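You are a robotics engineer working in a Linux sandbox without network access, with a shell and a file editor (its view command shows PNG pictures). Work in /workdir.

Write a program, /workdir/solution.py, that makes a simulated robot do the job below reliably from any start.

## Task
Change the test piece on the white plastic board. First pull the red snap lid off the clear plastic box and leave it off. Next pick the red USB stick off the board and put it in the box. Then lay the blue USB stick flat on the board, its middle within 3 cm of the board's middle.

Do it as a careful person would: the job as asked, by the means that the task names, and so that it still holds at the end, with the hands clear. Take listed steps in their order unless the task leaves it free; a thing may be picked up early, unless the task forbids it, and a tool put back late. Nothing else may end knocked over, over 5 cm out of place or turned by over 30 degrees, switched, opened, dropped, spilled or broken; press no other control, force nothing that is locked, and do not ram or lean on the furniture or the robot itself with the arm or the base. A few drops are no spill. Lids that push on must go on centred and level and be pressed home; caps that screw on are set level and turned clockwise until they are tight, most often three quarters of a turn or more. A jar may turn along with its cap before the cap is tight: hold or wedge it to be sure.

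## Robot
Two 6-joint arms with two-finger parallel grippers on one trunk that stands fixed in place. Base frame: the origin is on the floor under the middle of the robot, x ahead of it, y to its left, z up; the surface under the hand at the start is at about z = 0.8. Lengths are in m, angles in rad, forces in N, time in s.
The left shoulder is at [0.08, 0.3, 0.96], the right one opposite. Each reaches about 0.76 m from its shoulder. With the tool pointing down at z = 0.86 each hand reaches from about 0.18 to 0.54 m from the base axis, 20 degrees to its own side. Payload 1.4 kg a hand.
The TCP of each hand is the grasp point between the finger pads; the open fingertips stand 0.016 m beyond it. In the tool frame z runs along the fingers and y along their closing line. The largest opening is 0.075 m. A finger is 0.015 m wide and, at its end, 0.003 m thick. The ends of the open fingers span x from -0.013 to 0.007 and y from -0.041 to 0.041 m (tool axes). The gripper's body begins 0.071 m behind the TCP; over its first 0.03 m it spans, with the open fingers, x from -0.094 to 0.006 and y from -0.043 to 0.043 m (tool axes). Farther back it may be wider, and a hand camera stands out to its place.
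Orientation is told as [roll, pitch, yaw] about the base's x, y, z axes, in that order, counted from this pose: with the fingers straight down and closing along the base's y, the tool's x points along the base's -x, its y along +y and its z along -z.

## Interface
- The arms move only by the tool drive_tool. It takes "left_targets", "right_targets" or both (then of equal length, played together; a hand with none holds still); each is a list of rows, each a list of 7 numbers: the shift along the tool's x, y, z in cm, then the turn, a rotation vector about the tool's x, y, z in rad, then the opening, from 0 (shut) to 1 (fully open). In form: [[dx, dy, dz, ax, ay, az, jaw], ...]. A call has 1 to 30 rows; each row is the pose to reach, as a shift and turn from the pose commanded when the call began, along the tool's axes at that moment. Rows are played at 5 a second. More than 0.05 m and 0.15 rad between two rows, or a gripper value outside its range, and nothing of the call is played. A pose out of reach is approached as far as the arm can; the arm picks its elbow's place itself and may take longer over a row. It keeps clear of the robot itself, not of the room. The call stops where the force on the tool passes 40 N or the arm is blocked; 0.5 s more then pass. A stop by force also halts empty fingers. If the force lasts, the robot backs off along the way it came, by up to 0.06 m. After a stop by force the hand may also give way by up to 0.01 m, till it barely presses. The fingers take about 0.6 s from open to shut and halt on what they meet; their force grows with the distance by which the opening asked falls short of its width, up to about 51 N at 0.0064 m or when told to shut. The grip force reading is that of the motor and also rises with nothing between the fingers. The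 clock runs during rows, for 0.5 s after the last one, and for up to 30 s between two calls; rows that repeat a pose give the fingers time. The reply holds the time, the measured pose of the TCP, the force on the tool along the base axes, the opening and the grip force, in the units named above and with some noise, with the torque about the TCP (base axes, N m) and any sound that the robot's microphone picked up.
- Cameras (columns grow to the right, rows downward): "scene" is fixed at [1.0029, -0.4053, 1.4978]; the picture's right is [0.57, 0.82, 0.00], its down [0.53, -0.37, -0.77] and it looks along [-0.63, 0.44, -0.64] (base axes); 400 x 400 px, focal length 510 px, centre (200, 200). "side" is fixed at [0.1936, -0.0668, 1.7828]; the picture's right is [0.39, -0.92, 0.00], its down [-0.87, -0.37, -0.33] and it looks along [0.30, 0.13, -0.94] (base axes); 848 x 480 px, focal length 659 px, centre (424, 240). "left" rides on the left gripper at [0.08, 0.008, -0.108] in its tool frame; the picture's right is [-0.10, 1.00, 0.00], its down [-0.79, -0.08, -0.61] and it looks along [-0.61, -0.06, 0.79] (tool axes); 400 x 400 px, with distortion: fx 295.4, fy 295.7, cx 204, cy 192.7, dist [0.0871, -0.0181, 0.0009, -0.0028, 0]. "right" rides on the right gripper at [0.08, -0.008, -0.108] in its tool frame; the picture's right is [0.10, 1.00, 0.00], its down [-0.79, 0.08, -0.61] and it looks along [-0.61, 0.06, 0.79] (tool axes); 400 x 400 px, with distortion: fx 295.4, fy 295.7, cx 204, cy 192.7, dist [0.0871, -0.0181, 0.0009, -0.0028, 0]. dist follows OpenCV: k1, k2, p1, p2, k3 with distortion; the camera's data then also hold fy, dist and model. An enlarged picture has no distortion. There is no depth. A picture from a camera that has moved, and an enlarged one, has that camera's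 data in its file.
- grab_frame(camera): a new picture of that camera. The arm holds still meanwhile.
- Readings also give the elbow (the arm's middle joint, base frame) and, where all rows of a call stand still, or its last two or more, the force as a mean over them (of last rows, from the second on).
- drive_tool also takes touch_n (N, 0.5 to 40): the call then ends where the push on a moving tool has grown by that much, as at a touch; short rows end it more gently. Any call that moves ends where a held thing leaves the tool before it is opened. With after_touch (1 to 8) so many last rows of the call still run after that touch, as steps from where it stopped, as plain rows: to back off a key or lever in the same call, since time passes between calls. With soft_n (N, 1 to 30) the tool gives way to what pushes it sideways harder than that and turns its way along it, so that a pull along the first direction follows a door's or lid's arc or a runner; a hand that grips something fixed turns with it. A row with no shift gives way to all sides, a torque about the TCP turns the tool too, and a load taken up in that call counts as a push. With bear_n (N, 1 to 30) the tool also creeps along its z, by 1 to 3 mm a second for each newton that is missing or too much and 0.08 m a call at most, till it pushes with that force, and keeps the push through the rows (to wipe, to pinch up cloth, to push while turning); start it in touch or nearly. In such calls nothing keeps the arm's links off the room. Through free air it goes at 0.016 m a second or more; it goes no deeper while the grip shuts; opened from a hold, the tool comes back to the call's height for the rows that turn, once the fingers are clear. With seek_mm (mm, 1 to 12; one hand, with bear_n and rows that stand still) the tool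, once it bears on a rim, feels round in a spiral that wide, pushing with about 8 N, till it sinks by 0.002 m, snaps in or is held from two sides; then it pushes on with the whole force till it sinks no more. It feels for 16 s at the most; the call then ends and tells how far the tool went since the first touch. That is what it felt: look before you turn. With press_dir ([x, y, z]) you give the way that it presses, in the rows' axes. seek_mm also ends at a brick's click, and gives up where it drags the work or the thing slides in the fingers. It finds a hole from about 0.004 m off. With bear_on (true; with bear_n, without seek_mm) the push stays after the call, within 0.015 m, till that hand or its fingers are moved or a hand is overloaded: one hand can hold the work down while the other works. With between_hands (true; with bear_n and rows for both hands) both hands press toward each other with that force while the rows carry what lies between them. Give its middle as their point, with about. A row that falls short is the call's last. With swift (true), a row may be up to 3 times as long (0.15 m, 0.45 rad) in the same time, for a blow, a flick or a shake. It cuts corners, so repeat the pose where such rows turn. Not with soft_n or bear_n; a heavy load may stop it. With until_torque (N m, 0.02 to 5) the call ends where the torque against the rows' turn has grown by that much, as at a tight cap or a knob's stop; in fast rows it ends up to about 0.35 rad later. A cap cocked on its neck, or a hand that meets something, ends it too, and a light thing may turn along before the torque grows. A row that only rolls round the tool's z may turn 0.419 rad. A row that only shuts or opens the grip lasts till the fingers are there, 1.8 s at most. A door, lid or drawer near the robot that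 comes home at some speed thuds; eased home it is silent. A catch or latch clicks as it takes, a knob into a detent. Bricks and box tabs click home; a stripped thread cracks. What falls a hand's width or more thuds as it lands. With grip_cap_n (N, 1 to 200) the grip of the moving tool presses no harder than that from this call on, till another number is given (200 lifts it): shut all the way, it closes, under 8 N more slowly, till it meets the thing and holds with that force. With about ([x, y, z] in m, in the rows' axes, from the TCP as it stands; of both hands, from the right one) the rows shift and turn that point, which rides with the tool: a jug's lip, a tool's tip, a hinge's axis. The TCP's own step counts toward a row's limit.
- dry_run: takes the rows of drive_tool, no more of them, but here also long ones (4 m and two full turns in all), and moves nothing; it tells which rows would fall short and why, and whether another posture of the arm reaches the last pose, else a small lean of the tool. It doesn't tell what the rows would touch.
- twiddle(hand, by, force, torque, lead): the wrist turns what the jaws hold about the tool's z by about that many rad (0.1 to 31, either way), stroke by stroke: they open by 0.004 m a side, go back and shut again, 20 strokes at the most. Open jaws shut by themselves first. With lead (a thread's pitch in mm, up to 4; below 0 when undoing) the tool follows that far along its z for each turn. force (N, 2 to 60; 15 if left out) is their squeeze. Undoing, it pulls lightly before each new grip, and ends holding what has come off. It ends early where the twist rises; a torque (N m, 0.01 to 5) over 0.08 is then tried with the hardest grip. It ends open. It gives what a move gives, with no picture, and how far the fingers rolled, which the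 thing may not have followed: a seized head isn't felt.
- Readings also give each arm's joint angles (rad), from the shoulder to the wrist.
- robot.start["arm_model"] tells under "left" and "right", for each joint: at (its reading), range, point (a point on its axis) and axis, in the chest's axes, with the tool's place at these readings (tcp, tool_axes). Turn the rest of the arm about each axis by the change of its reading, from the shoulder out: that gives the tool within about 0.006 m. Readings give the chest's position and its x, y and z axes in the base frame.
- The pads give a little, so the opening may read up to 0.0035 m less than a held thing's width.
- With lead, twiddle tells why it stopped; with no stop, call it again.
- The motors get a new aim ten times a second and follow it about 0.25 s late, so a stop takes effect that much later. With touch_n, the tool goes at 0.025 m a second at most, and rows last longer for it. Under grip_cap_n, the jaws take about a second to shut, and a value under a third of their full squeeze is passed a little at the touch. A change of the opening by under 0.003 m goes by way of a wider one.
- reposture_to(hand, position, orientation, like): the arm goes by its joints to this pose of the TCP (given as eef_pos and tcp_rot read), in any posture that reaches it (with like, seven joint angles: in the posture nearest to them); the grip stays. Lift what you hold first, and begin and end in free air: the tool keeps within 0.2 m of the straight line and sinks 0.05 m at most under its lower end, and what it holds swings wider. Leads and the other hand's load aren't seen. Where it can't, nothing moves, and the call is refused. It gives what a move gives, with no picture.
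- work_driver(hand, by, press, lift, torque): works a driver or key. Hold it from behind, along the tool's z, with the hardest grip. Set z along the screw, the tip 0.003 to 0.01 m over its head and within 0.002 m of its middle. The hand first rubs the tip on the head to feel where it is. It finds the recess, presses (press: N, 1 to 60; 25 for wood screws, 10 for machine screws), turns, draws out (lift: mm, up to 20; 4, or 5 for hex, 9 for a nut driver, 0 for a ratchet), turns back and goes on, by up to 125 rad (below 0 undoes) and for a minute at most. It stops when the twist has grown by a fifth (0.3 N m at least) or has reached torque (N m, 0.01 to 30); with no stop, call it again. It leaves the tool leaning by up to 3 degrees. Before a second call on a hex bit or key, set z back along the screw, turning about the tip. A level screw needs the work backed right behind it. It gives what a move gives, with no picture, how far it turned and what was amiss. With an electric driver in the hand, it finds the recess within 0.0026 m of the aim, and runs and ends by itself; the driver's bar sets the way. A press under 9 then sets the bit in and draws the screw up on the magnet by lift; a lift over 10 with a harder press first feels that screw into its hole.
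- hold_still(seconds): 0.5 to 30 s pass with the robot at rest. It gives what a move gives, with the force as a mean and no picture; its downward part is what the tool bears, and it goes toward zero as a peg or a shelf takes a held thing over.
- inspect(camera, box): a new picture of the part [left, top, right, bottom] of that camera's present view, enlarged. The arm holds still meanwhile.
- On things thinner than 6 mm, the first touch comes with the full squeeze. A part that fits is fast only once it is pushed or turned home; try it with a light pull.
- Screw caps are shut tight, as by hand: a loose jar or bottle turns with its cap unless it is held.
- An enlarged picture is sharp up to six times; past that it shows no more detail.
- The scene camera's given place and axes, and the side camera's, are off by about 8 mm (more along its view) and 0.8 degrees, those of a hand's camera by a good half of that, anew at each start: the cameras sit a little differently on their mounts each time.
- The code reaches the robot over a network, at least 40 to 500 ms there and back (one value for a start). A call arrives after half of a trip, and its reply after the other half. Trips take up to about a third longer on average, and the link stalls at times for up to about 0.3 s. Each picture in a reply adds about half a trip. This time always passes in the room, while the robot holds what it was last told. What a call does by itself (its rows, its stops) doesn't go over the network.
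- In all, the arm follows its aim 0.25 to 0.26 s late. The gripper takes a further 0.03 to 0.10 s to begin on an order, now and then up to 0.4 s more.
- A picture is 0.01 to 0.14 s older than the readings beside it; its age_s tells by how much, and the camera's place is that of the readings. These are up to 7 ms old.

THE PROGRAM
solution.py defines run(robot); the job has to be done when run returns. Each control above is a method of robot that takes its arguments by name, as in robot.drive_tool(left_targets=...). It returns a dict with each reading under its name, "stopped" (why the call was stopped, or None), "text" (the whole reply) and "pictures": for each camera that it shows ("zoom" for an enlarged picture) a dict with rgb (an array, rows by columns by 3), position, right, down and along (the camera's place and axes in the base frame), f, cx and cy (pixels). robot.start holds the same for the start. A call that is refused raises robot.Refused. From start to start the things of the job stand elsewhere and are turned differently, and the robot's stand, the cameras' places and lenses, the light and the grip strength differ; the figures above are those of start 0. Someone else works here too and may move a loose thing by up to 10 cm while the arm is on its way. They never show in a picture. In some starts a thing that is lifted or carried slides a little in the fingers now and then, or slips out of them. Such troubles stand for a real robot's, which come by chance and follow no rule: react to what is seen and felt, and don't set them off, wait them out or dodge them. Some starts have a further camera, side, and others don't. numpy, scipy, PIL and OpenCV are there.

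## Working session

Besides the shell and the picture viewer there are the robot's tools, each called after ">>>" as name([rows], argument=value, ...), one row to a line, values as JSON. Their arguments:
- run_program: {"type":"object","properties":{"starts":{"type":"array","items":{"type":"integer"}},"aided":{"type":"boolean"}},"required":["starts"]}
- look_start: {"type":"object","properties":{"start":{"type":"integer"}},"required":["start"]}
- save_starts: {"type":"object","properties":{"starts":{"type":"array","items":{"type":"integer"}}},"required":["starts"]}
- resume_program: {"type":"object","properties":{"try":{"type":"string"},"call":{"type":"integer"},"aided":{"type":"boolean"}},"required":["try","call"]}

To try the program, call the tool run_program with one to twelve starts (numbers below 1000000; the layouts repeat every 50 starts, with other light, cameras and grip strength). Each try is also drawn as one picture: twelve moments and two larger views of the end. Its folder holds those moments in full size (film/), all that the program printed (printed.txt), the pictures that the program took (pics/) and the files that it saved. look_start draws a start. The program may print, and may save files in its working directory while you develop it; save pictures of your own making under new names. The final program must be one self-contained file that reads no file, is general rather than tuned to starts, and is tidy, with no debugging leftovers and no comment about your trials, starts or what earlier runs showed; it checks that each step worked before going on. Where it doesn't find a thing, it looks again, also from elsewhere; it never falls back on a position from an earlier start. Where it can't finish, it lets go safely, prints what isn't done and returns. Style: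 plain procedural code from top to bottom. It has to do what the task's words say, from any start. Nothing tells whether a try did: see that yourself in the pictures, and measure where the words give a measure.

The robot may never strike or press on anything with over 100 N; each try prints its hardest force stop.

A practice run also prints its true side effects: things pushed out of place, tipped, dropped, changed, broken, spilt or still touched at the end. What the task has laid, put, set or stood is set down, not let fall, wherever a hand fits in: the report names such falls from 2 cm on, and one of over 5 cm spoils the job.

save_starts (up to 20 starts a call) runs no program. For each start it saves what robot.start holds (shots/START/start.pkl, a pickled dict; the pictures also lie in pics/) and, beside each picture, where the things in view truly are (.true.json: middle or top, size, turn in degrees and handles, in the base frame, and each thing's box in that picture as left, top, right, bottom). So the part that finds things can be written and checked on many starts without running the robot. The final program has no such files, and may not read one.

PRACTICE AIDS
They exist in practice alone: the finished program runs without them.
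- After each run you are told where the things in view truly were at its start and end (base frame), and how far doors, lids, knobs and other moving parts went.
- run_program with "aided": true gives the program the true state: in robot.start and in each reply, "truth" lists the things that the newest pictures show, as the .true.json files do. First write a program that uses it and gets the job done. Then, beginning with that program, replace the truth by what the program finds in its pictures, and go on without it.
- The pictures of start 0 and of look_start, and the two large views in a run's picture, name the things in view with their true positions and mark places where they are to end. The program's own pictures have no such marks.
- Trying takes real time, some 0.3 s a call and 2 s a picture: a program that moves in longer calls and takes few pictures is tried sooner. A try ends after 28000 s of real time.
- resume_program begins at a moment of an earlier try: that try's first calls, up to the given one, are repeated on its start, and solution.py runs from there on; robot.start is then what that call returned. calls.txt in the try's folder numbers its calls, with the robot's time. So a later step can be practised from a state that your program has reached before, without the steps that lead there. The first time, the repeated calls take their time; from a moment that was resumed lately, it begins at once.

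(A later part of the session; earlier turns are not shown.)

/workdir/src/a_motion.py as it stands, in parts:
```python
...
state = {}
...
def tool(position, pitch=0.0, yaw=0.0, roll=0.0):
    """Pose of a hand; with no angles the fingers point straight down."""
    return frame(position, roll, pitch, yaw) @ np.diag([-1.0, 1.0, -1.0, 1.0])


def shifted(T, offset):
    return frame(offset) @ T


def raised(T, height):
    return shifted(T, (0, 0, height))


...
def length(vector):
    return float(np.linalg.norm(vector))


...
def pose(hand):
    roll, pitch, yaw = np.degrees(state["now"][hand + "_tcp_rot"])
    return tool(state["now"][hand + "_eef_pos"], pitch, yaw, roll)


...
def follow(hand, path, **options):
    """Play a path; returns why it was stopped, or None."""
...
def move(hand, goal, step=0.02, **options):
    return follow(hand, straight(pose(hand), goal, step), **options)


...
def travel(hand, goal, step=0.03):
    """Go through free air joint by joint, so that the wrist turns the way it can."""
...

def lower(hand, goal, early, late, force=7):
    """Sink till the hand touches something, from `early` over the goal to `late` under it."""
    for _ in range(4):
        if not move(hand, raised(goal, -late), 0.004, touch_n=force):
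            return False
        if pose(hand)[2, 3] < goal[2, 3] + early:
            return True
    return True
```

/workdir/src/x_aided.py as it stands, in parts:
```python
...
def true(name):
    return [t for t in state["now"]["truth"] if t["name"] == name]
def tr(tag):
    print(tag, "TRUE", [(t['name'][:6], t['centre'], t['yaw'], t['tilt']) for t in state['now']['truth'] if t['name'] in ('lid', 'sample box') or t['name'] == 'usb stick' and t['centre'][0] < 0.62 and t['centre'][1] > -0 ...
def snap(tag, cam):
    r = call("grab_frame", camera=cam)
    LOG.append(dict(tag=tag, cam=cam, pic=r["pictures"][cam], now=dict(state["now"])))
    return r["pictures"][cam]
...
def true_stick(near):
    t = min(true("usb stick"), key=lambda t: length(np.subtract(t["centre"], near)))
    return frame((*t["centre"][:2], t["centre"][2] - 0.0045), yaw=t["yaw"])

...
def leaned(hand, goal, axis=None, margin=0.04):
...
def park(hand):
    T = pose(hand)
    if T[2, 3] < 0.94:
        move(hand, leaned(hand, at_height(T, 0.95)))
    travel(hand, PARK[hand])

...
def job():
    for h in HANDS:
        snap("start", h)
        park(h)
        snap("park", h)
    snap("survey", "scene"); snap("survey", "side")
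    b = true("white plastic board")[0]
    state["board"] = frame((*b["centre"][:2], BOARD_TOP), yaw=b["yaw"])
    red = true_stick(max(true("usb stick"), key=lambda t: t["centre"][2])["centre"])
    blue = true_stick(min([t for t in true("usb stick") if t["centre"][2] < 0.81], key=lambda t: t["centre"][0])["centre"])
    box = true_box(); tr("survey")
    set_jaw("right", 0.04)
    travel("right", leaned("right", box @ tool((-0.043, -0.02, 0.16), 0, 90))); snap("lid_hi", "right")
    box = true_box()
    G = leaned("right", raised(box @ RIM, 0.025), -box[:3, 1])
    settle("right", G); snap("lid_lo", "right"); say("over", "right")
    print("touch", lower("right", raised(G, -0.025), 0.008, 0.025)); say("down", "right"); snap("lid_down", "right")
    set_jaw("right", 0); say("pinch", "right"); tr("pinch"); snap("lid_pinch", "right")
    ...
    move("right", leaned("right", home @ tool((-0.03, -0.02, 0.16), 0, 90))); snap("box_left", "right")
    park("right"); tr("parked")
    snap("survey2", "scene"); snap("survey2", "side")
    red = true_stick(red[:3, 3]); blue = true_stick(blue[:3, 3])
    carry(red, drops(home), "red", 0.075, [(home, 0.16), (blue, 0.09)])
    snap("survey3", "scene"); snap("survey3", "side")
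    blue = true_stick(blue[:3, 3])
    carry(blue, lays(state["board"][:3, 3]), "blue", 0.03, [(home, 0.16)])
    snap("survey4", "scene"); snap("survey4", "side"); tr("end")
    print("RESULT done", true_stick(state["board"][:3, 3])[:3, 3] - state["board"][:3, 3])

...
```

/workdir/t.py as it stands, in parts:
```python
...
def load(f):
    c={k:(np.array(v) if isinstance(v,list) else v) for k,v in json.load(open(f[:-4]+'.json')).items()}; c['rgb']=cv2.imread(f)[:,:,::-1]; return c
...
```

>>> run_program(starts=[17,8], aided=true)

```text
start 17: the program ran to its end; ended at 213 s after 154 calls; force stops 0; side effects: none; picture: runs/015_start17/film.png
truly, at the start (base frame, m): sample box middle [0.448, -0.12, 0.83], turned -90.0 degrees; usb stick middle [0.53, 0.251, 0.817], turned -25.0 degrees; usb stick middle [0.31, -0.163, 0.804], turned -90.0 degrees; white plastic board middle [0.454, 0.253, 0.806], turned -25.0 degrees; lid middle [0.448, -0.12, 0.859], turned -90.0 degrees; usb stick middle [0.638, -0.3, 0.804], turned -94.0 degrees; camera target plate middle [0.519, 0.071, 0.813], turned -26.0 degrees; usb stick middle [0.693, -0.305, 0.804], turned -85.0 degrees; dowel pin middle [0.714, -0.161, 0.829], turned -90.0 degrees; red test lead middle [0.745, 0.294, 0.803]; usb stick middle [0.748, -0.3, 0.804], turned -102.0 degrees; dowel pin middle [0.714, -0.109, 0.829], turned -90.0 degrees; pin stand middle [0.74, -0.135, 0.809], turned -90.0 degrees; dowel pin middle [0.766, -0.161, 0.829], turned -90.0 degrees; crimp pin middle [0.754, 0.094, 0.803], turned -59.0 degrees; dowel pin middle [0.766, -0.109, 0.829], turned -90.0 degrees
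truly, at the end (base frame, m): sample box middle [0.449, -0.13, 0.83], turned -92.0 degrees; usb stick middle [0.46, -0.125, 0.808], turned -95.0 degrees; usb stick middle [0.315, -0.164, 0.804], turned -96.0 degrees; white plastic board middle [0.454, 0.253, 0.806], turned -25.0 degrees; lid middle [0.399, -0.376, 0.813], turned -112.0 degrees
l t=146.8 p=[0.4534, -0.1255, 0.8659] rot=[  0.7 -34.4 -90.2] F=[-7.3, 7.5, -2.4] gap=0.0184 stop=stopped in row 3 (left hand): the force on the tool changed 
redput TRUE [('sample', [0.449, -0.13, 0.83], -92.0, 0), ('usb st', [0.457, -0.127, 0.848], -92.0, 12), ('usb st', [0.31, -0.163, 0.804], -90.0, 0), ('lid', [0.399, -0.376, 0.813], -112.0, 3)]
redput TRUE [('sample', [0.449, -0.13, 0.83], -92.0, 0), ('usb st', [0.46, -0.125, 0.808], -95.0, 0), ('usb st', [0.31, -0.163, 0.804], -90.0, 0), ('lid', [0.399, -0.376, 0.813], -112.0, 3)]
redput TRUE [('sample', [0.449, -0.13, 0.83], -92.0, 0), ('usb st', [0.46, -0.125, 0.808], -95.0, 0), ('usb st', [0.31, -0.163, 0.804], -90.0, 0), ('lid', [0.399, -0.376, 0.813], -112.0, 3)]
blue [(0.3, 'left'), (-9, 'right')]
blue over l t=178.6 p=[0.3104, -0.1629, 0.8374] rot=[ -0.2 -21.9 -90. ] F=[0.7, -0.5, 0.0] gap=0.0403 stop=None
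touch True [ 0.31   -0.163   0.8165]
blue down l t=184.1 p=[0.3108, -0.1631, 0.8324] rot=[  0.  -22.1 -90. ] F=[0.8, -1.6, -1.0] gap=0.0403 stop=stopped in row 4 (left hand): the force on the tool changed 
blue shut l t=186.0 p=[0.311, -0.1631, 0.8329] rot=[  0.  -22.1 -90. ] F=[0.3, -1.5, 1.5] gap=0.0 stop=None
blue up l t=189.8 p=[0.3106, -0.1622, 0.9337] rot=[  0.4 -22.7 -90.3] F=[-7.0, 11.9, -3.1] gap=0.0 stop=None
blue TRUE [('sample', [0.449, -0.13, 0.83], -92.0, 0), ('usb st', [0.46, -0.125, 0.808], -95.0, 0), ('usb st', [0.315, -0.164, 0.804], -96.0, 0), ('lid', [0.399, -0.376, 0.813], -112.0, 3)]
touch True [0.454 0.253 0.83 ]
blueput down l t=202.2 p=[0.4549, 0.2528, 0.8299] rot=[  0.  -22.2 -90. ] F=[-1.4, -0.6, 0.0] gap=0.0 stop=stopped in row 14 (left hand): the force on the tool changed
blueput TRUE [('sample', [0.449, -0.13, 0.83], -92.0, 0), ('usb st', [0.46, -0.125, 0.808], -95.0, 0), ('usb st', [0.315, -0.164, 0.804], -96.0, 0), ('lid', [0.399, -0.376, 0.813], -112.0, 3)]
blueput TRUE [('sample', [0.449, -0.13, 0.83], -92.0, 0), ('usb st', [0.46, -0.125, 0.808], -95.0, 0), ('usb st', [0.315, -0.164, 0.804], -96.0, 0), ('lid', [0.399, -0.376, 0.813], -112.0, 3)]
blueput TRUE [('sample', [0.449, -0.13, 0.83], -92.0, 0), ('usb st', [0.46, -0.125, 0.808], -95.0, 0), ('usb st', [0.315, -0.164, 0.804], -96.0, 0), ('lid', [0.399, -0.376, 0.813], -112.0, 3)]
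end TRUE [('sample', [0.449, -0.13, 0.83], -92.0, 0), ('usb st', [0.46, -0.125, 0.808], -95.0, 0), ('usb st', [0.315, -0.164, 0.804], -96.0, 0), ('lid', [0.399, -0.376, 0.813], -112.0, 3)]
RESULT done [ 0.006  -0.378  -0.0095]

start 8: the program ran to its end; ended at 13 s after 10 calls; force stops 0; side effects: none; picture: runs/015_start8/film.png
truly, at the start (base frame, m): sample box middle [0.55, -0.069, 0.83], turned -90.0 degrees; usb stick middle [0.492, 0.191, 0.817], turned -118.0 degrees; usb stick middle [0.32, -0.008, 0.804], turned -90.0 degrees; white plastic board middle [0.498, 0.267, 0.806], turned -118.0 degrees; camera target plate middle [0.313, 0.211, 0.813], turned -119.0 degrees; lid middle [0.55, -0.069, 0.859], turned -90.0 degrees; usb stick middle [0.74, -0.249, 0.804], turned -94.0 degrees; usb stick middle [0.745, -0.354, 0.804], turned -87.0 degrees; dowel pin middle [0.764, -0.161, 0.829], turned -90.0 degrees; red test lead middle [0.795, 0.294, 0.803]; usb stick middle [0.795, -0.254, 0.804], turned -85.0 degrees; usb stick middle [0.8, -0.349, 0.804], turned -96.0 degrees; dowel pin middle [0.764, -0.109, 0.829], turned -90.0 degrees; pin stand middle [0.79, -0.135, 0.809], turned -90.0 degrees
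truly, at the end (base frame, m): usb stick middle [0.492, 0.191, 0.817], turned -118.0 degrees; usb stick middle [0.32, -0.008, 0.804], turned -90.0 degrees; white plastic board middle [0.498, 0.267, 0.806], turned -118.0 degrees; camera target plate middle [0.313, 0.211, 0.813], turned -119.0 degrees
RESULT Traceback (most recent call last):
  File "solution.py", line 410, in run
    job()
    ~~~^^
  File "solution.py", line 338, in job
    box = true_box(); tr("survey")
  File "solution.py", line 237, in true_box
    t = true("sample box")[0]
        ~~~~~~~~~~~~~~~~~~^^^
IndexError: list index out of range
```

```bash
cd /workdir; ls runs | tail -3; ls runs/015_start17; sed 's/stopped in row/row/; s/the force on the tool changed/F/' runs/015_start17/printed.txt | cut -c1-210 | head -60
```

```text
014_start17
015_start17
015_start8
calls.txt
film
film.png
log.pkl
pics
printed.txt
solution.py
survey TRUE [('sample', [0.448, -0.12, 0.83], -90.0, 0), ('usb st', [0.53, 0.251, 0.817], -25.0, 0), ('usb st', [0.31, -0.163, 0.804], -90.0, 0)]
over r t=20.5 p=[0.4049, -0.091, 0.9084] rot=[ 0.1  0.2 90.6] F=[-2.6, -3.5, -0.4] gap=0.04 stop=None
touch True
down r t=23.6 p=[0.4079, -0.0885, 0.882] rot=[-0.4  0.  90.2] F=[-1.2, -0.9, -0.3] gap=0.04 stop=row 11 (right hand): the force on the tool change
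pinch r t=25.2 p=[0.4078, -0.0883, 0.8823] rot=[-0.4  0.  90.3] F=[0.2, 0.5, 0.4] gap=0.0109 stop=None
pinch TRUE [('sample', [0.449, -0.121, 0.83], -91.0, 0), ('usb st', [0.53, 0.251, 0.817], -25.0, 0), ('usb st', [0.31, -0.163, 0.804], -90.0, 0), ('lid', [0.449, -0.121, 0.859], -91.0, 0)]
lifted r t=27.6 p=[0.3962, -0.0898, 0.9208] rot=[ 1.1  1.  90.1] F=[0.0, -0.2, -3.4] gap=0.0109 stop=None
lifted TRUE [('sample', [0.436, -0.123, 0.867], -91.0, 2), ('usb st', [0.53, 0.251, 0.817], -25.0, 0), ('usb st', [0.31, -0.163, 0.804], -90.0, 0), ('lid', [0.437, -0.123, 0.896], -91.0, 2)]
shown r t=31.8 p=[0.3794, -0.05, 0.9808] rot=[ -0.3 -44.9  90.1] F=[1.3, 1.3, 0.0] gap=0.0109 stop=None
shown TRUE [('sample', [0.418, -0.038, 0.922], -93.0, 45), ('usb st', [0.53, 0.251, 0.817], -25.0, 0), ('usb st', [0.31, -0.163, 0.804], -90.0, 0), ('lid', [0.418, -0.058, 0.943], -93.0, 45)]
held offset [-0.005  -0.0032 -0.0004]
in l t=46.7 p=[0.4181, 0.0147, 0.9219] rot=[  0.2 -65.2 -90.5] F=[-0.8, 0.9, 2.3] gap=0.075 stop=None
in r t=46.7 p=[0.3804, -0.0514, 0.9805] rot=[ -0.5 -44.7  90. ] F=[2.3, 1.1, -0.2] gap=0.0109 stop=None
bottom l t=48.3 p=[0.418, 0.0147, 0.9215] rot=[  0.  -65.2 -90.3] F=[0.2, 1.3, 2.3] gap=0.0725 stop=None
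bottom r t=48.3 p=[0.3802, -0.0514, 0.9804] rot=[ -0.4 -44.7  89.9] F=[2.3, 1.2, -0.9] gap=0.0109 stop=None
bottom TRUE [('sample', [0.419, -0.04, 0.921], -93.0, 45), ('usb st', [0.53, 0.251, 0.817], -25.0, 0), ('usb st', [0.31, -0.163, 0.804], -90.0, 0), ('lid', [0.419, -0.061, 0.942], -93.0, 45)]
pull l t=49.3 p=[0.4194, 0.0163, 0.9215] rot=[  0.4 -65.4 -90.4] F=[-3.2, -0.2, 3.9] gap=0.0725 stop=None
pull r t=49.3 p=[0.3807, -0.0529, 0.9804] rot=[ -0.5 -44.7  90. ] F=[-2.1, 2.3, -4.4] gap=0.0109 stop=None
pull l t=50.1 p=[0.4179, 0.022, 0.9122] rot=[ -1.2 -65.  -88.8] F=[-0.9, 0.1, 1.3] gap=0.0725 stop=None heard: pop
pull r t=50.1 p=[0.3806, -0.0588, 0.9841] rot=[ -0.2 -45.   89.8] F=[-0.2, 0.6, -2.7] gap=0.0109 stop=None heard: pop
pulled TRUE [('sample', [0.418, -0.035, 0.912], -94.0, 45), ('usb st', [0.53, 0.251, 0.817], -25.0, 0), ('usb st', [0.31, -0.163, 0.804], -90.0, 0), ('lid', [0.419, -0.068, 0.946], -93.0, 45)]
touch True [ 0.3699 -0.3301  0.839 ]
lid down r t=62.7 p=[0.3708, -0.3341, 0.8385] rot=[-0.8  1.3 70.1] F=[1.8, 0.0, 0.5] gap=0.0109 stop=row 11 (right hand): the force on the tool change
lid down TRUE [('sample', [0.418, -0.034, 0.91], -94.0, 45), ('usb st', [0.53, 0.251, 0.817], -25.0, 0), ('usb st', [0.31, -0.163, 0.804], -90.0, 0), ('lid', [0.399, -0.375, 0.818], -112.0, 1)]
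lid left TRUE [('sample', [0.418, -0.034, 0.91], -94.0, 45), ('usb st', [0.53, 0.251, 0.817], -25.0, 0), ('usb st', [0.31, -0.163, 0.804], -90.0, 0), ('lid', [0.399, -0.376, 0.813], -112.0, 3)]
wall in l t=77.7 p=[0.4173, 0.0224, 0.9105] rot=[ -1.7 -64.7 -88.3] F=[-0.7, 0.4, 0.0] gap=0.0725 stop=None
wall in r t=77.7 p=[0.3861, -0.0502, 0.9374] rot=[ -3.9 -45.1  89.9] F=[-0.6, -1.6, 1.6] gap=0.0498 stop=None
wall in TRUE [('sample', [0.417, -0.034, 0.909], -94.0, 46), ('usb st', [0.53, 0.251, 0.817], -25.0, 0), ('usb st', [0.31, -0.163, 0.804], -90.0, 0), ('lid', [0.399, -0.376, 0.813], -112.0, 3)]
wall l t=79.3 p=[0.4193, 0.0233, 0.9099] rot=[ -1.3 -64.4 -88. ] F=[-0.4, -0.1, 0.4] gap=0.0725 stop=None
wall r t=79.3 p=[0.3825, -0.0503, 0.9356] rot=[ -2.8 -45.   89.6] F=[-3.3, -0.9, 0.4] gap=0.0066 stop=None
wall TRUE [('sample', [0.421, -0.032, 0.908], -93.0, 46), ('usb st', [0.53, 0.251, 0.817], -25.0, 0), ('usb st', [0.31, -0.163, 0.804], -90.0, 0), ('lid', [0.399, -0.376, 0.813], -112.0, 3)]
left out l t=85.4 p=[0.4238, 0.1303, 0.9916] rot=[ -0.7 -65.2 -89.7] F=[1.3, -0.7, -0.8] gap=0.075 stop=None
left out r t=85.4 p=[0.3822, -0.0504, 0.9334] rot=[ -3.  -44.8  89.6] F=[-0.1, 0.1, 0.5] gap=0.0066 stop=None
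left out TRUE [('sample', [0.42, -0.032, 0.906], -93.0, 46), ('usb st', [0.53, 0.251, 0.817], -25.0, 0), ('usb st', [0.31, -0.163, 0.804], -90.0, 0), ('lid', [0.399, -0.376, 0.813], -112.0, 3)]
touch True [ 0.408 -0.12   0.885]
box down r t=98.8 p=[0.4095, -0.1235, 0.8647] rot=[-5.1  1.2 90. ] F=[-1.4, -1.4, -0.6] gap=0.0066 stop=row 11 (right hand): the force on the tool change
box down TRUE [('sample', [0.449, -0.13, 0.831], -92.0, 1), ('usb st', [0.53, 0.251, 0.817], -25.0, 0), ('usb st', [0.31, -0.163, 0.804], -90.0, 0), ('lid', [0.399, -0.376, 0.813], -112.0, 3)]
home [ 0.4506 -0.1247  0.8   ] 0.023213299326591844
box left TRUE [('sample', [0.449, -0.13, 0.83], -92.0, 0), ('usb st', [0.53, 0.251, 0.817], -25.0, 0), ('usb st', [0.31, -0.163, 0.804], -90.0, 0), ('lid', [0.399, -0.376, 0.813], -112.0, 3)]
parked TRUE [('sample', [0.449, -0.13, 0.83], -92.0, 0), ('usb st', [0.53, 0.251, 0.817], -25.0, 0), ('usb st', [0.31, -0.163, 0.804], -90.0, 0), ('lid', [0.399, -0.376, 0.813], -112.0, 3)]
red [(0.18, 'left'), (-9, 'right')]
red over l t=122.0 p=[0.5294, 0.2513, 0.8538] rot=[  0.  -22.  -24.8] F=[-5.8, 0.6, 1.1] gap=0.04 stop=None
touch True [0.53   0.251  0.8295]
red down l t=125.0 p=[0.5287, 0.251, 0.8312] rot=[  0.  -21.8 -24.9] F=[-0.8, 0.2, -0.1] gap=0.04 stop=row 11 (left hand): F
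red shut l t=126.7 p=[0.5279, 0.2513, 0.8311] rot=[ -0.1 -21.6 -25.1] F=[-3.1, 0.9, 0.2] gap=0.0186 stop=None
red up l t=130.5 p=[0.5245, 0.2513, 0.921] rot=[ -0.6 -20.4 -25. ] F=[-0.2, 0.1, -2.7] gap=0.0184 stop=None
red TRUE [('sample', [0.449, -0.13, 0.83], -92.0, 0), ('usb st', [0.527, 0.252, 0.906], -27.0, 1), ('usb st', [0.31, -0.163, 0.804], -90.0, 0)]
touch True [ 0.4506 -0.1247  0.82  ]
redput down l t=146.8 p=[0.4534, -0.1255, 0.8659] rot=[  0.7 -34.4 -90.2] F=[-7.3, 7.5, -2.4] gap=0.0184 stop=row 3 (left hand): F 
redput TRUE [('sample', [0.449, -0.13, 0.83], -92.0, 0), ('usb st', [0.457, -0.127, 0.848], -92.0, 12), ('usb st', [0.31, -0.163, 0.804], -90.0, 0), ('lid', [0.399, -0.376, 0.813], -112.0, 3)]
redput TRUE [('sample', [0.449, -0.13, 0.83], -92.0, 0), ('usb st', [0.46, -0.125, 0.808], -95.0, 0), ('usb st', [0.31, -0.163, 0.804], -90.0, 0), ('lid', [0.399, -0.376, 0.813], -112.0, 3)]
redput TRUE [('sample', [0.449, -0.13, 0.83], -92.0, 0), ('usb st', [0.46, -0.125, 0.808], -95.0, 0), ('usb st', [0.31, -0.163, 0.804], -90.0, 0), ('lid', [0.399, -0.376, 0.813], -112.0, 3)]
blue [(0.3, 'left'), (-9, 'right')]
blue over l t=178.6 p=[0.3104, -0.1629, 0.8374] rot=[ -0.2 -21.9 -90. ] F=[0.7, -0.5, 0.0] gap=0.0403 stop=None
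touch True [ 0.31   -0.163   0.8165]
blue down l t=184.1 p=[0.3108, -0.1631, 0.8324] rot=[  0.  -22.1 -90. ] F=[0.8, -1.6, -1.0] gap=0.0403 stop=row 4 (left hand): F 
blue shut l t=186.0 p=[0.311, -0.1631, 0.8329] rot=[  0.  -22.1 -90. ] F=[0.3, -1.5, 1.5] gap=0.0 stop=None
blue up l t=189.8 p=[0.3106, -0.1622, 0.9337] rot=[  0.4 -22.7 -90.3] F=[-7.0, 11.9, -3.1] gap=0.0 stop=None
blue TRUE [('sample', [0.449, -0.13, 0.83], -92.0, 0), ('usb st', [0.46, -0.125, 0.808], -95.0, 0), ('usb st', [0.315, -0.164, 0.804], -96.0, 0), ('lid', [0.399, -0.376, 0.813], -112.0, 3)]
touch True [0.454 0.253 0.83 ]
```

View /workdir/runs/015_start17/film.png

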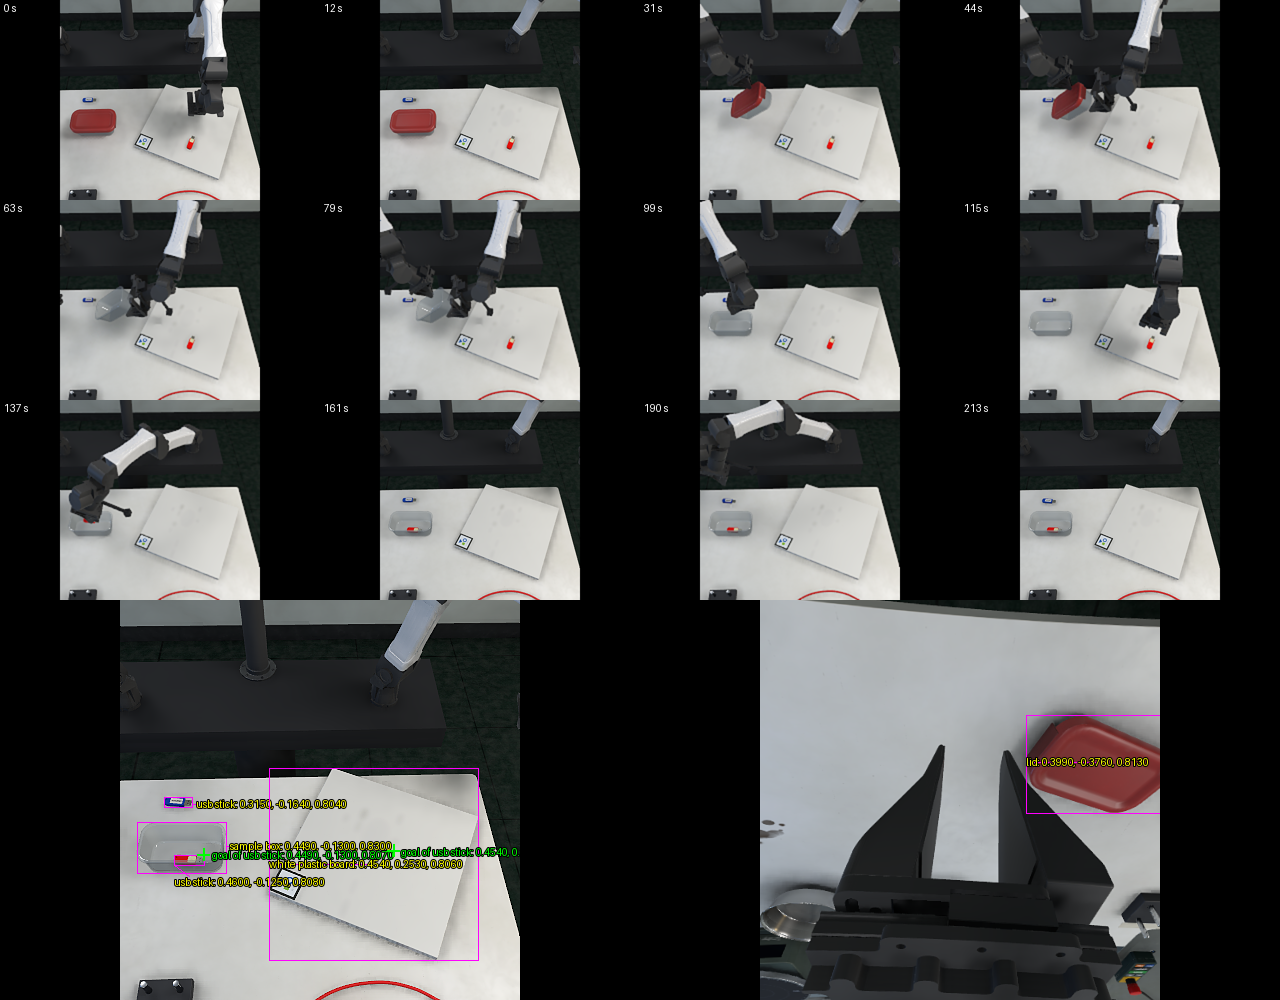

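```bash
cd /workdir; cat > ml.py <<'E'
# montage from logs: ml.py out cols size tagregex[:cam] rundirs...
import sys,pickle,re,cv2,numpy as np
out=sys.argv[1]; cols=int(sys.argv[2]); S=int(sys.argv[3]); pat=sys.argv[4]; ims=[]
for d in sys.argv[5:]:
    for e in pickle.load(open(d+'/log.pkl','rb')):
        if not re.search(pat,e['tag']+':'+e['cam']): continue
        im=e['pic']['rgb'][:,:,::-1]; h,w=im.shape[:2]; k=S/max(h,w)
        im=cv2.resize(im,(int(w*k),int(h*k)),interpolation=cv2.INTER_AREA if k<1 else cv2.INTER_CUBIC)
        c=np.zeros((S,S,3),np.uint8); c[:im.shape[0],:im.shape[1]]=im
        cv2.putText(c,d.split('start')[-1]+' '+e['tag']+':'+e['cam'][0],(5,S-8),0,0.5,(0,255,0),1,cv2.LINE_AA); ims.append(c)
while len(ims)%cols: ims.append(ims[0]*0)
cv2.imwrite(out,np.vstack([np.hstack(ims[i:i+cols]) for i in range(0,len(ims),cols)]))
E
python ml.py v/a.png 6 290 '^(?!start).*:(left|right)' runs/015_start17
```

```text
(no output)
```

View /workdir/v/a.png

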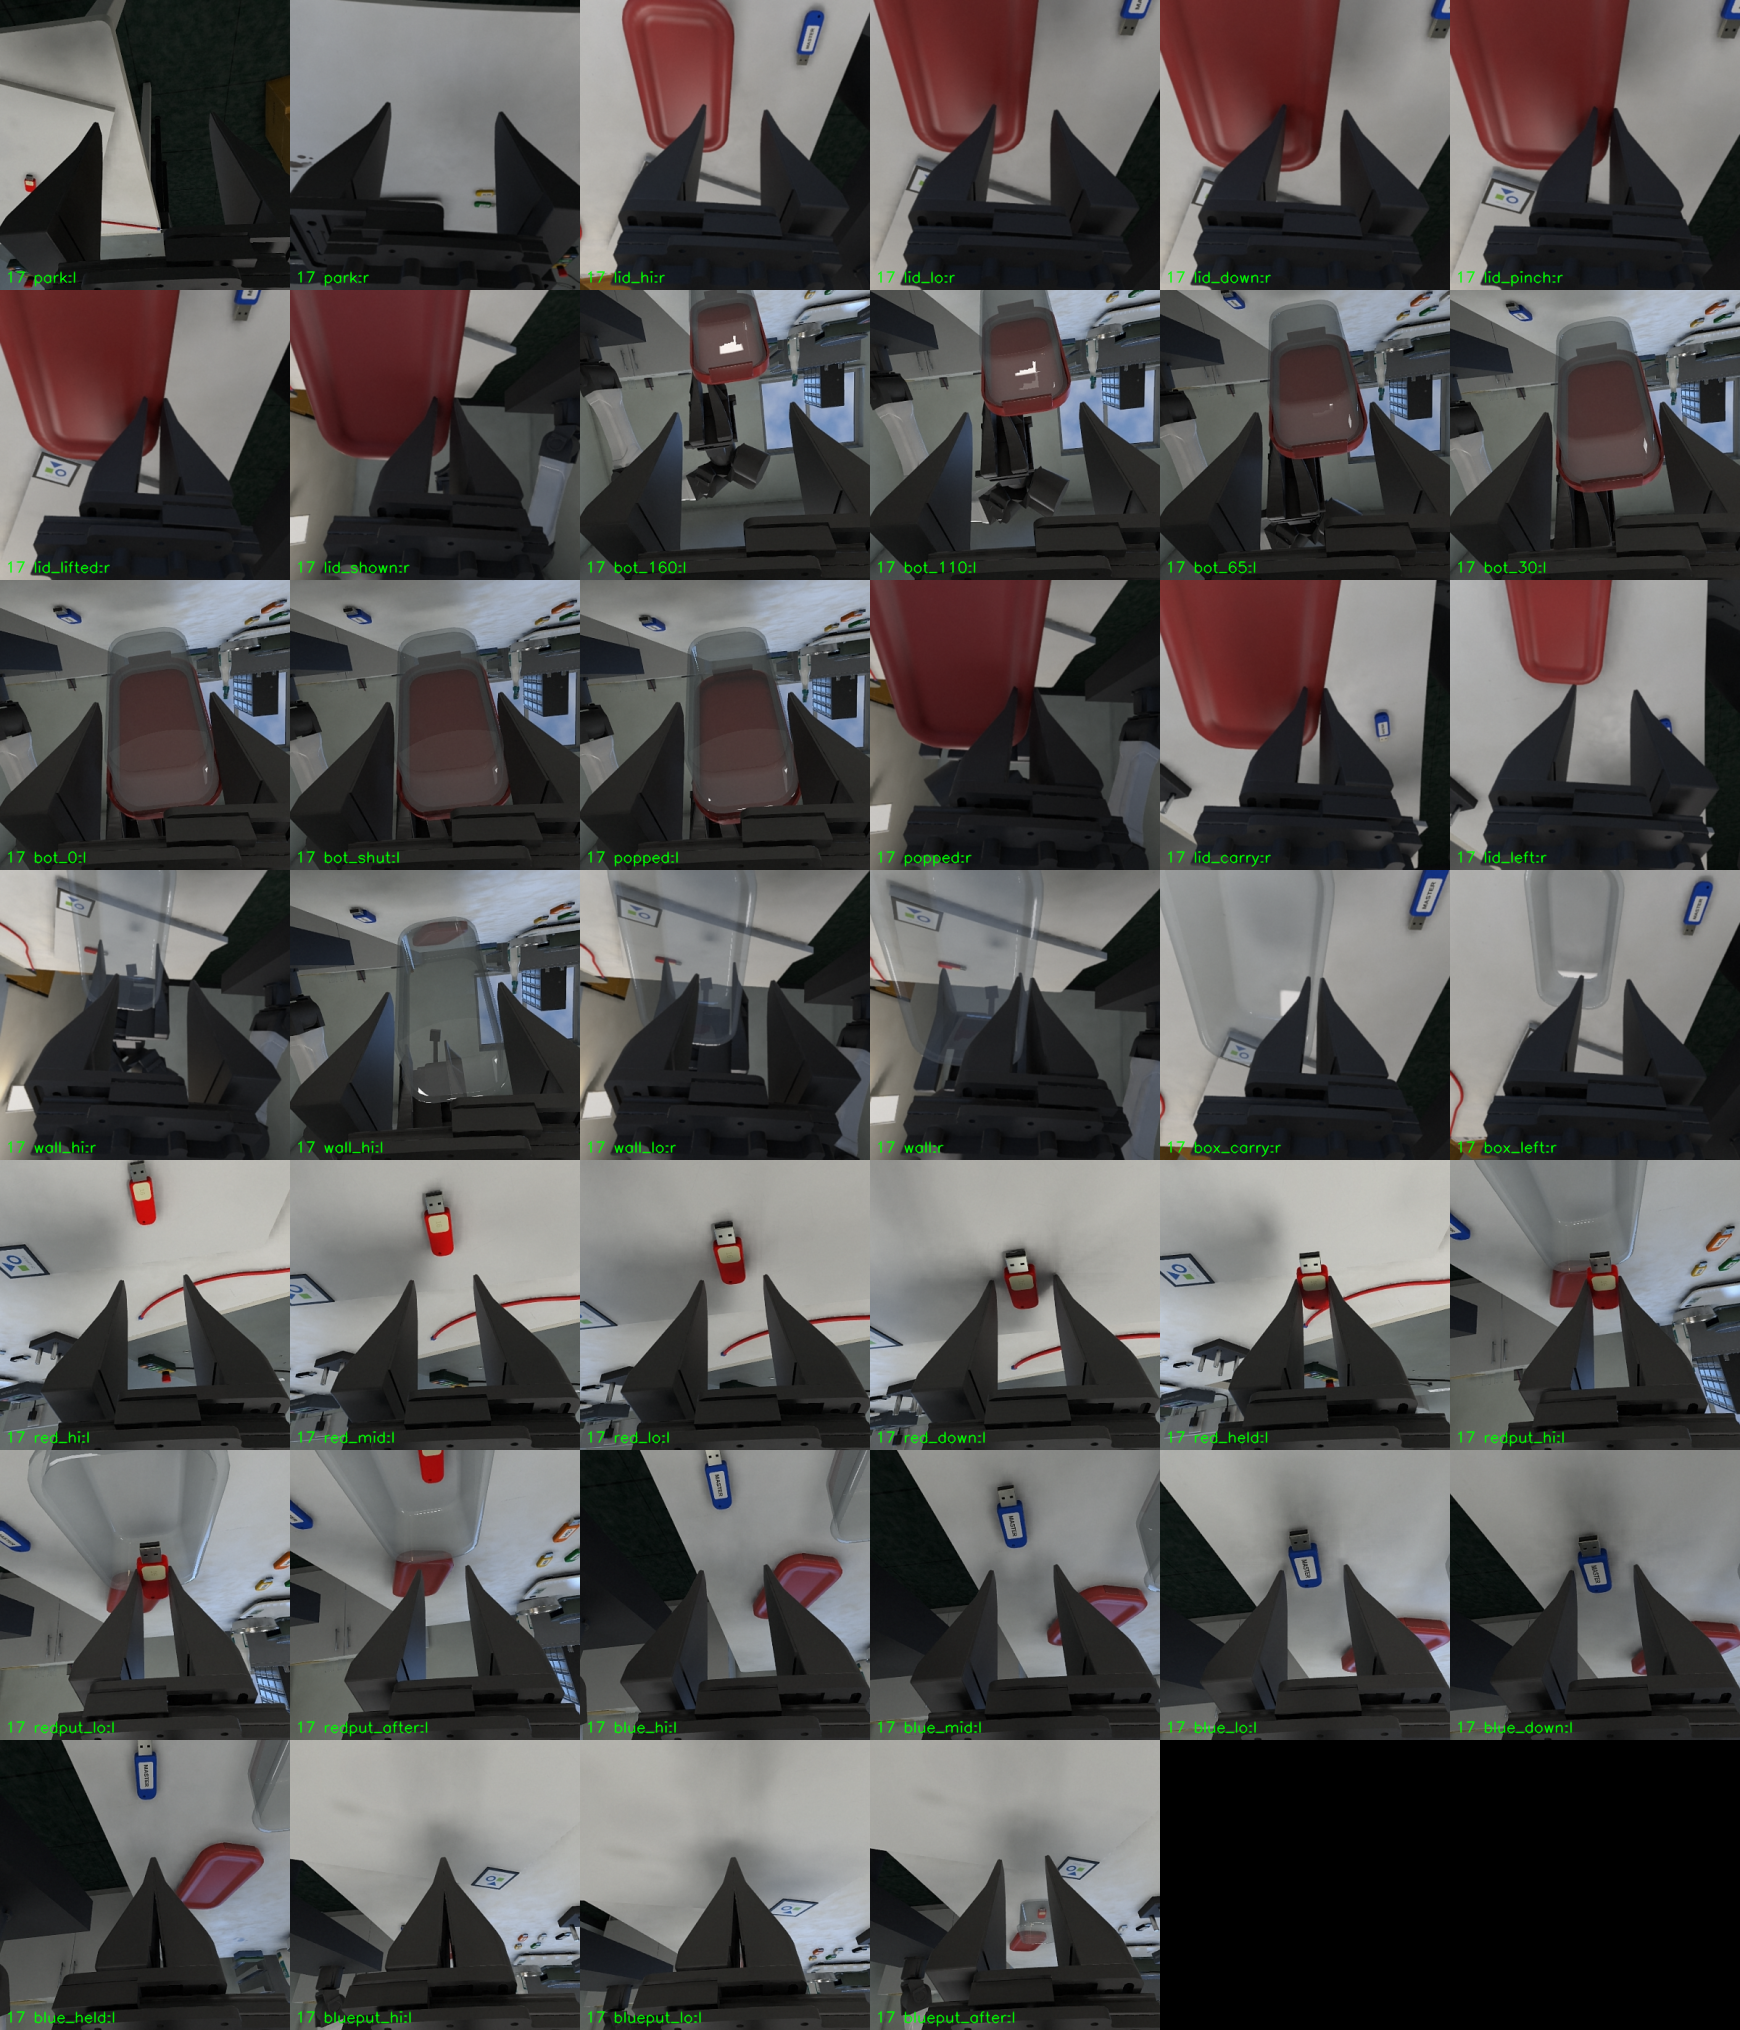

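```bash
cd /workdir/src; python - <<'E'
s=open('a_motion.py').read()
s=s[:s.index('def lower(')]+'''def lower(hand, goal, early, late):
    """Sink in small steps till the hand stops following; returns its height over the goal.

    The joints' friction hides a light touch in the force reading, so the touch is told
    from the motion. It is expected from `early` over the goal to `late` under it.
    """
    if pose(hand)[2, 3] > goal[2, 3] + early + 0.008:
        move(hand, raised(goal, early + 0.006), 0.006)
    heights = [pose(hand)[2, 3] - goal[2, 3]]
    while heights[-1] > -late and len(heights) < 25:
        drift = 0.4 * (goal[:2, 3] - pose(hand)[:2, 3])
        stopped = follow(hand, [shifted(pose(hand), (*drift, -0.004))])
        heights.append(pose(hand)[2, 3] - goal[2, 3])
        steps = 2 if heights[-1] < early else 4
        if stopped or len(heights) > steps and heights[-1 - steps] - heights[-1] < 0.0025:
            follow(hand, [raised(pose(hand), 0.002 * steps)])
            break
    print("  lower", np.round(1000 * np.array(heights), 1))
    return heights[-1]
'''
open('a_motion.py','w').write(s)
s=open('x_aided.py').read()
s=s.replace('''    return [t for t in state["now"]["truth"] if t["name"] == name]''','''    seen = [t for t in state["now"]["truth"] if t["name"] == name]
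    old = [t for t in state["robot"].start["truth"] if t["name"] == name and not any(length(np.subtract(t["centre"], q["centre"])) < 0.02 for q in seen)]
    return seen + (old if name == "usb stick" and len(seen) < 7 or not seen else [])''')
s=s.replace('''for t in state['now']['truth'] if t['name'] in ('lid', 'sample box') or t['name'] == 'usb stick' and t['centre'][0] < 0.62 and t['centre'][1] > -0.4])''','''for t in state['now']['truth'] if t['name'] in ('lid', 'sample box') or t['name'] == 'usb stick' and t['centre'][0] < 0.58 and t['centre'][1] > -0.4])''')
s=s.replace('''    red = true_stick(max(true("usb stick"), key=lambda t: t["centre"][2])["centre"])''','''    red = true_stick(max(true("usb stick"), key=lambda t: t["centre"][2])["centre"])''')
s=s.replace('''"RESULT done", true_stick(state["board"][:3, 3])[:3, 3] - state["board"][:3, 3])''','''"RESULT done")
    for h, T in (("left", tool((0.36, 0.22, 1.03), -8, -10)), ("left", tool((0.40, 0.36, 1.05), 15, -90)), ("right", tool((0.36, -0.2, 1.03), -8, 10))):
        travel(h, leaned(h, T)); snap("overview", h); park(h)''')
s=s.replace('''    snap("survey", "scene"); snap("survey", "side")
''','''    snap("survey", "scene"); snap("survey", "side")
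    for h, T in (("left", tool((0.36, 0.22, 1.03), -8, -10)), ("right", tool((0.36, -0.2, 1.03), -8, 10))):
        travel(h, leaned(h, T)); snap("overview0", h)
        if h == "left": park(h)
''')
s=s.replace('tr("end")\n    print(','tr("end")\n    print(')
open('x_aided.py','w').write(s)
E
cat a_motion.py x_aided.py > ../solution.py; cd ..; python -c "import solution"
```

```text
(no output)
```

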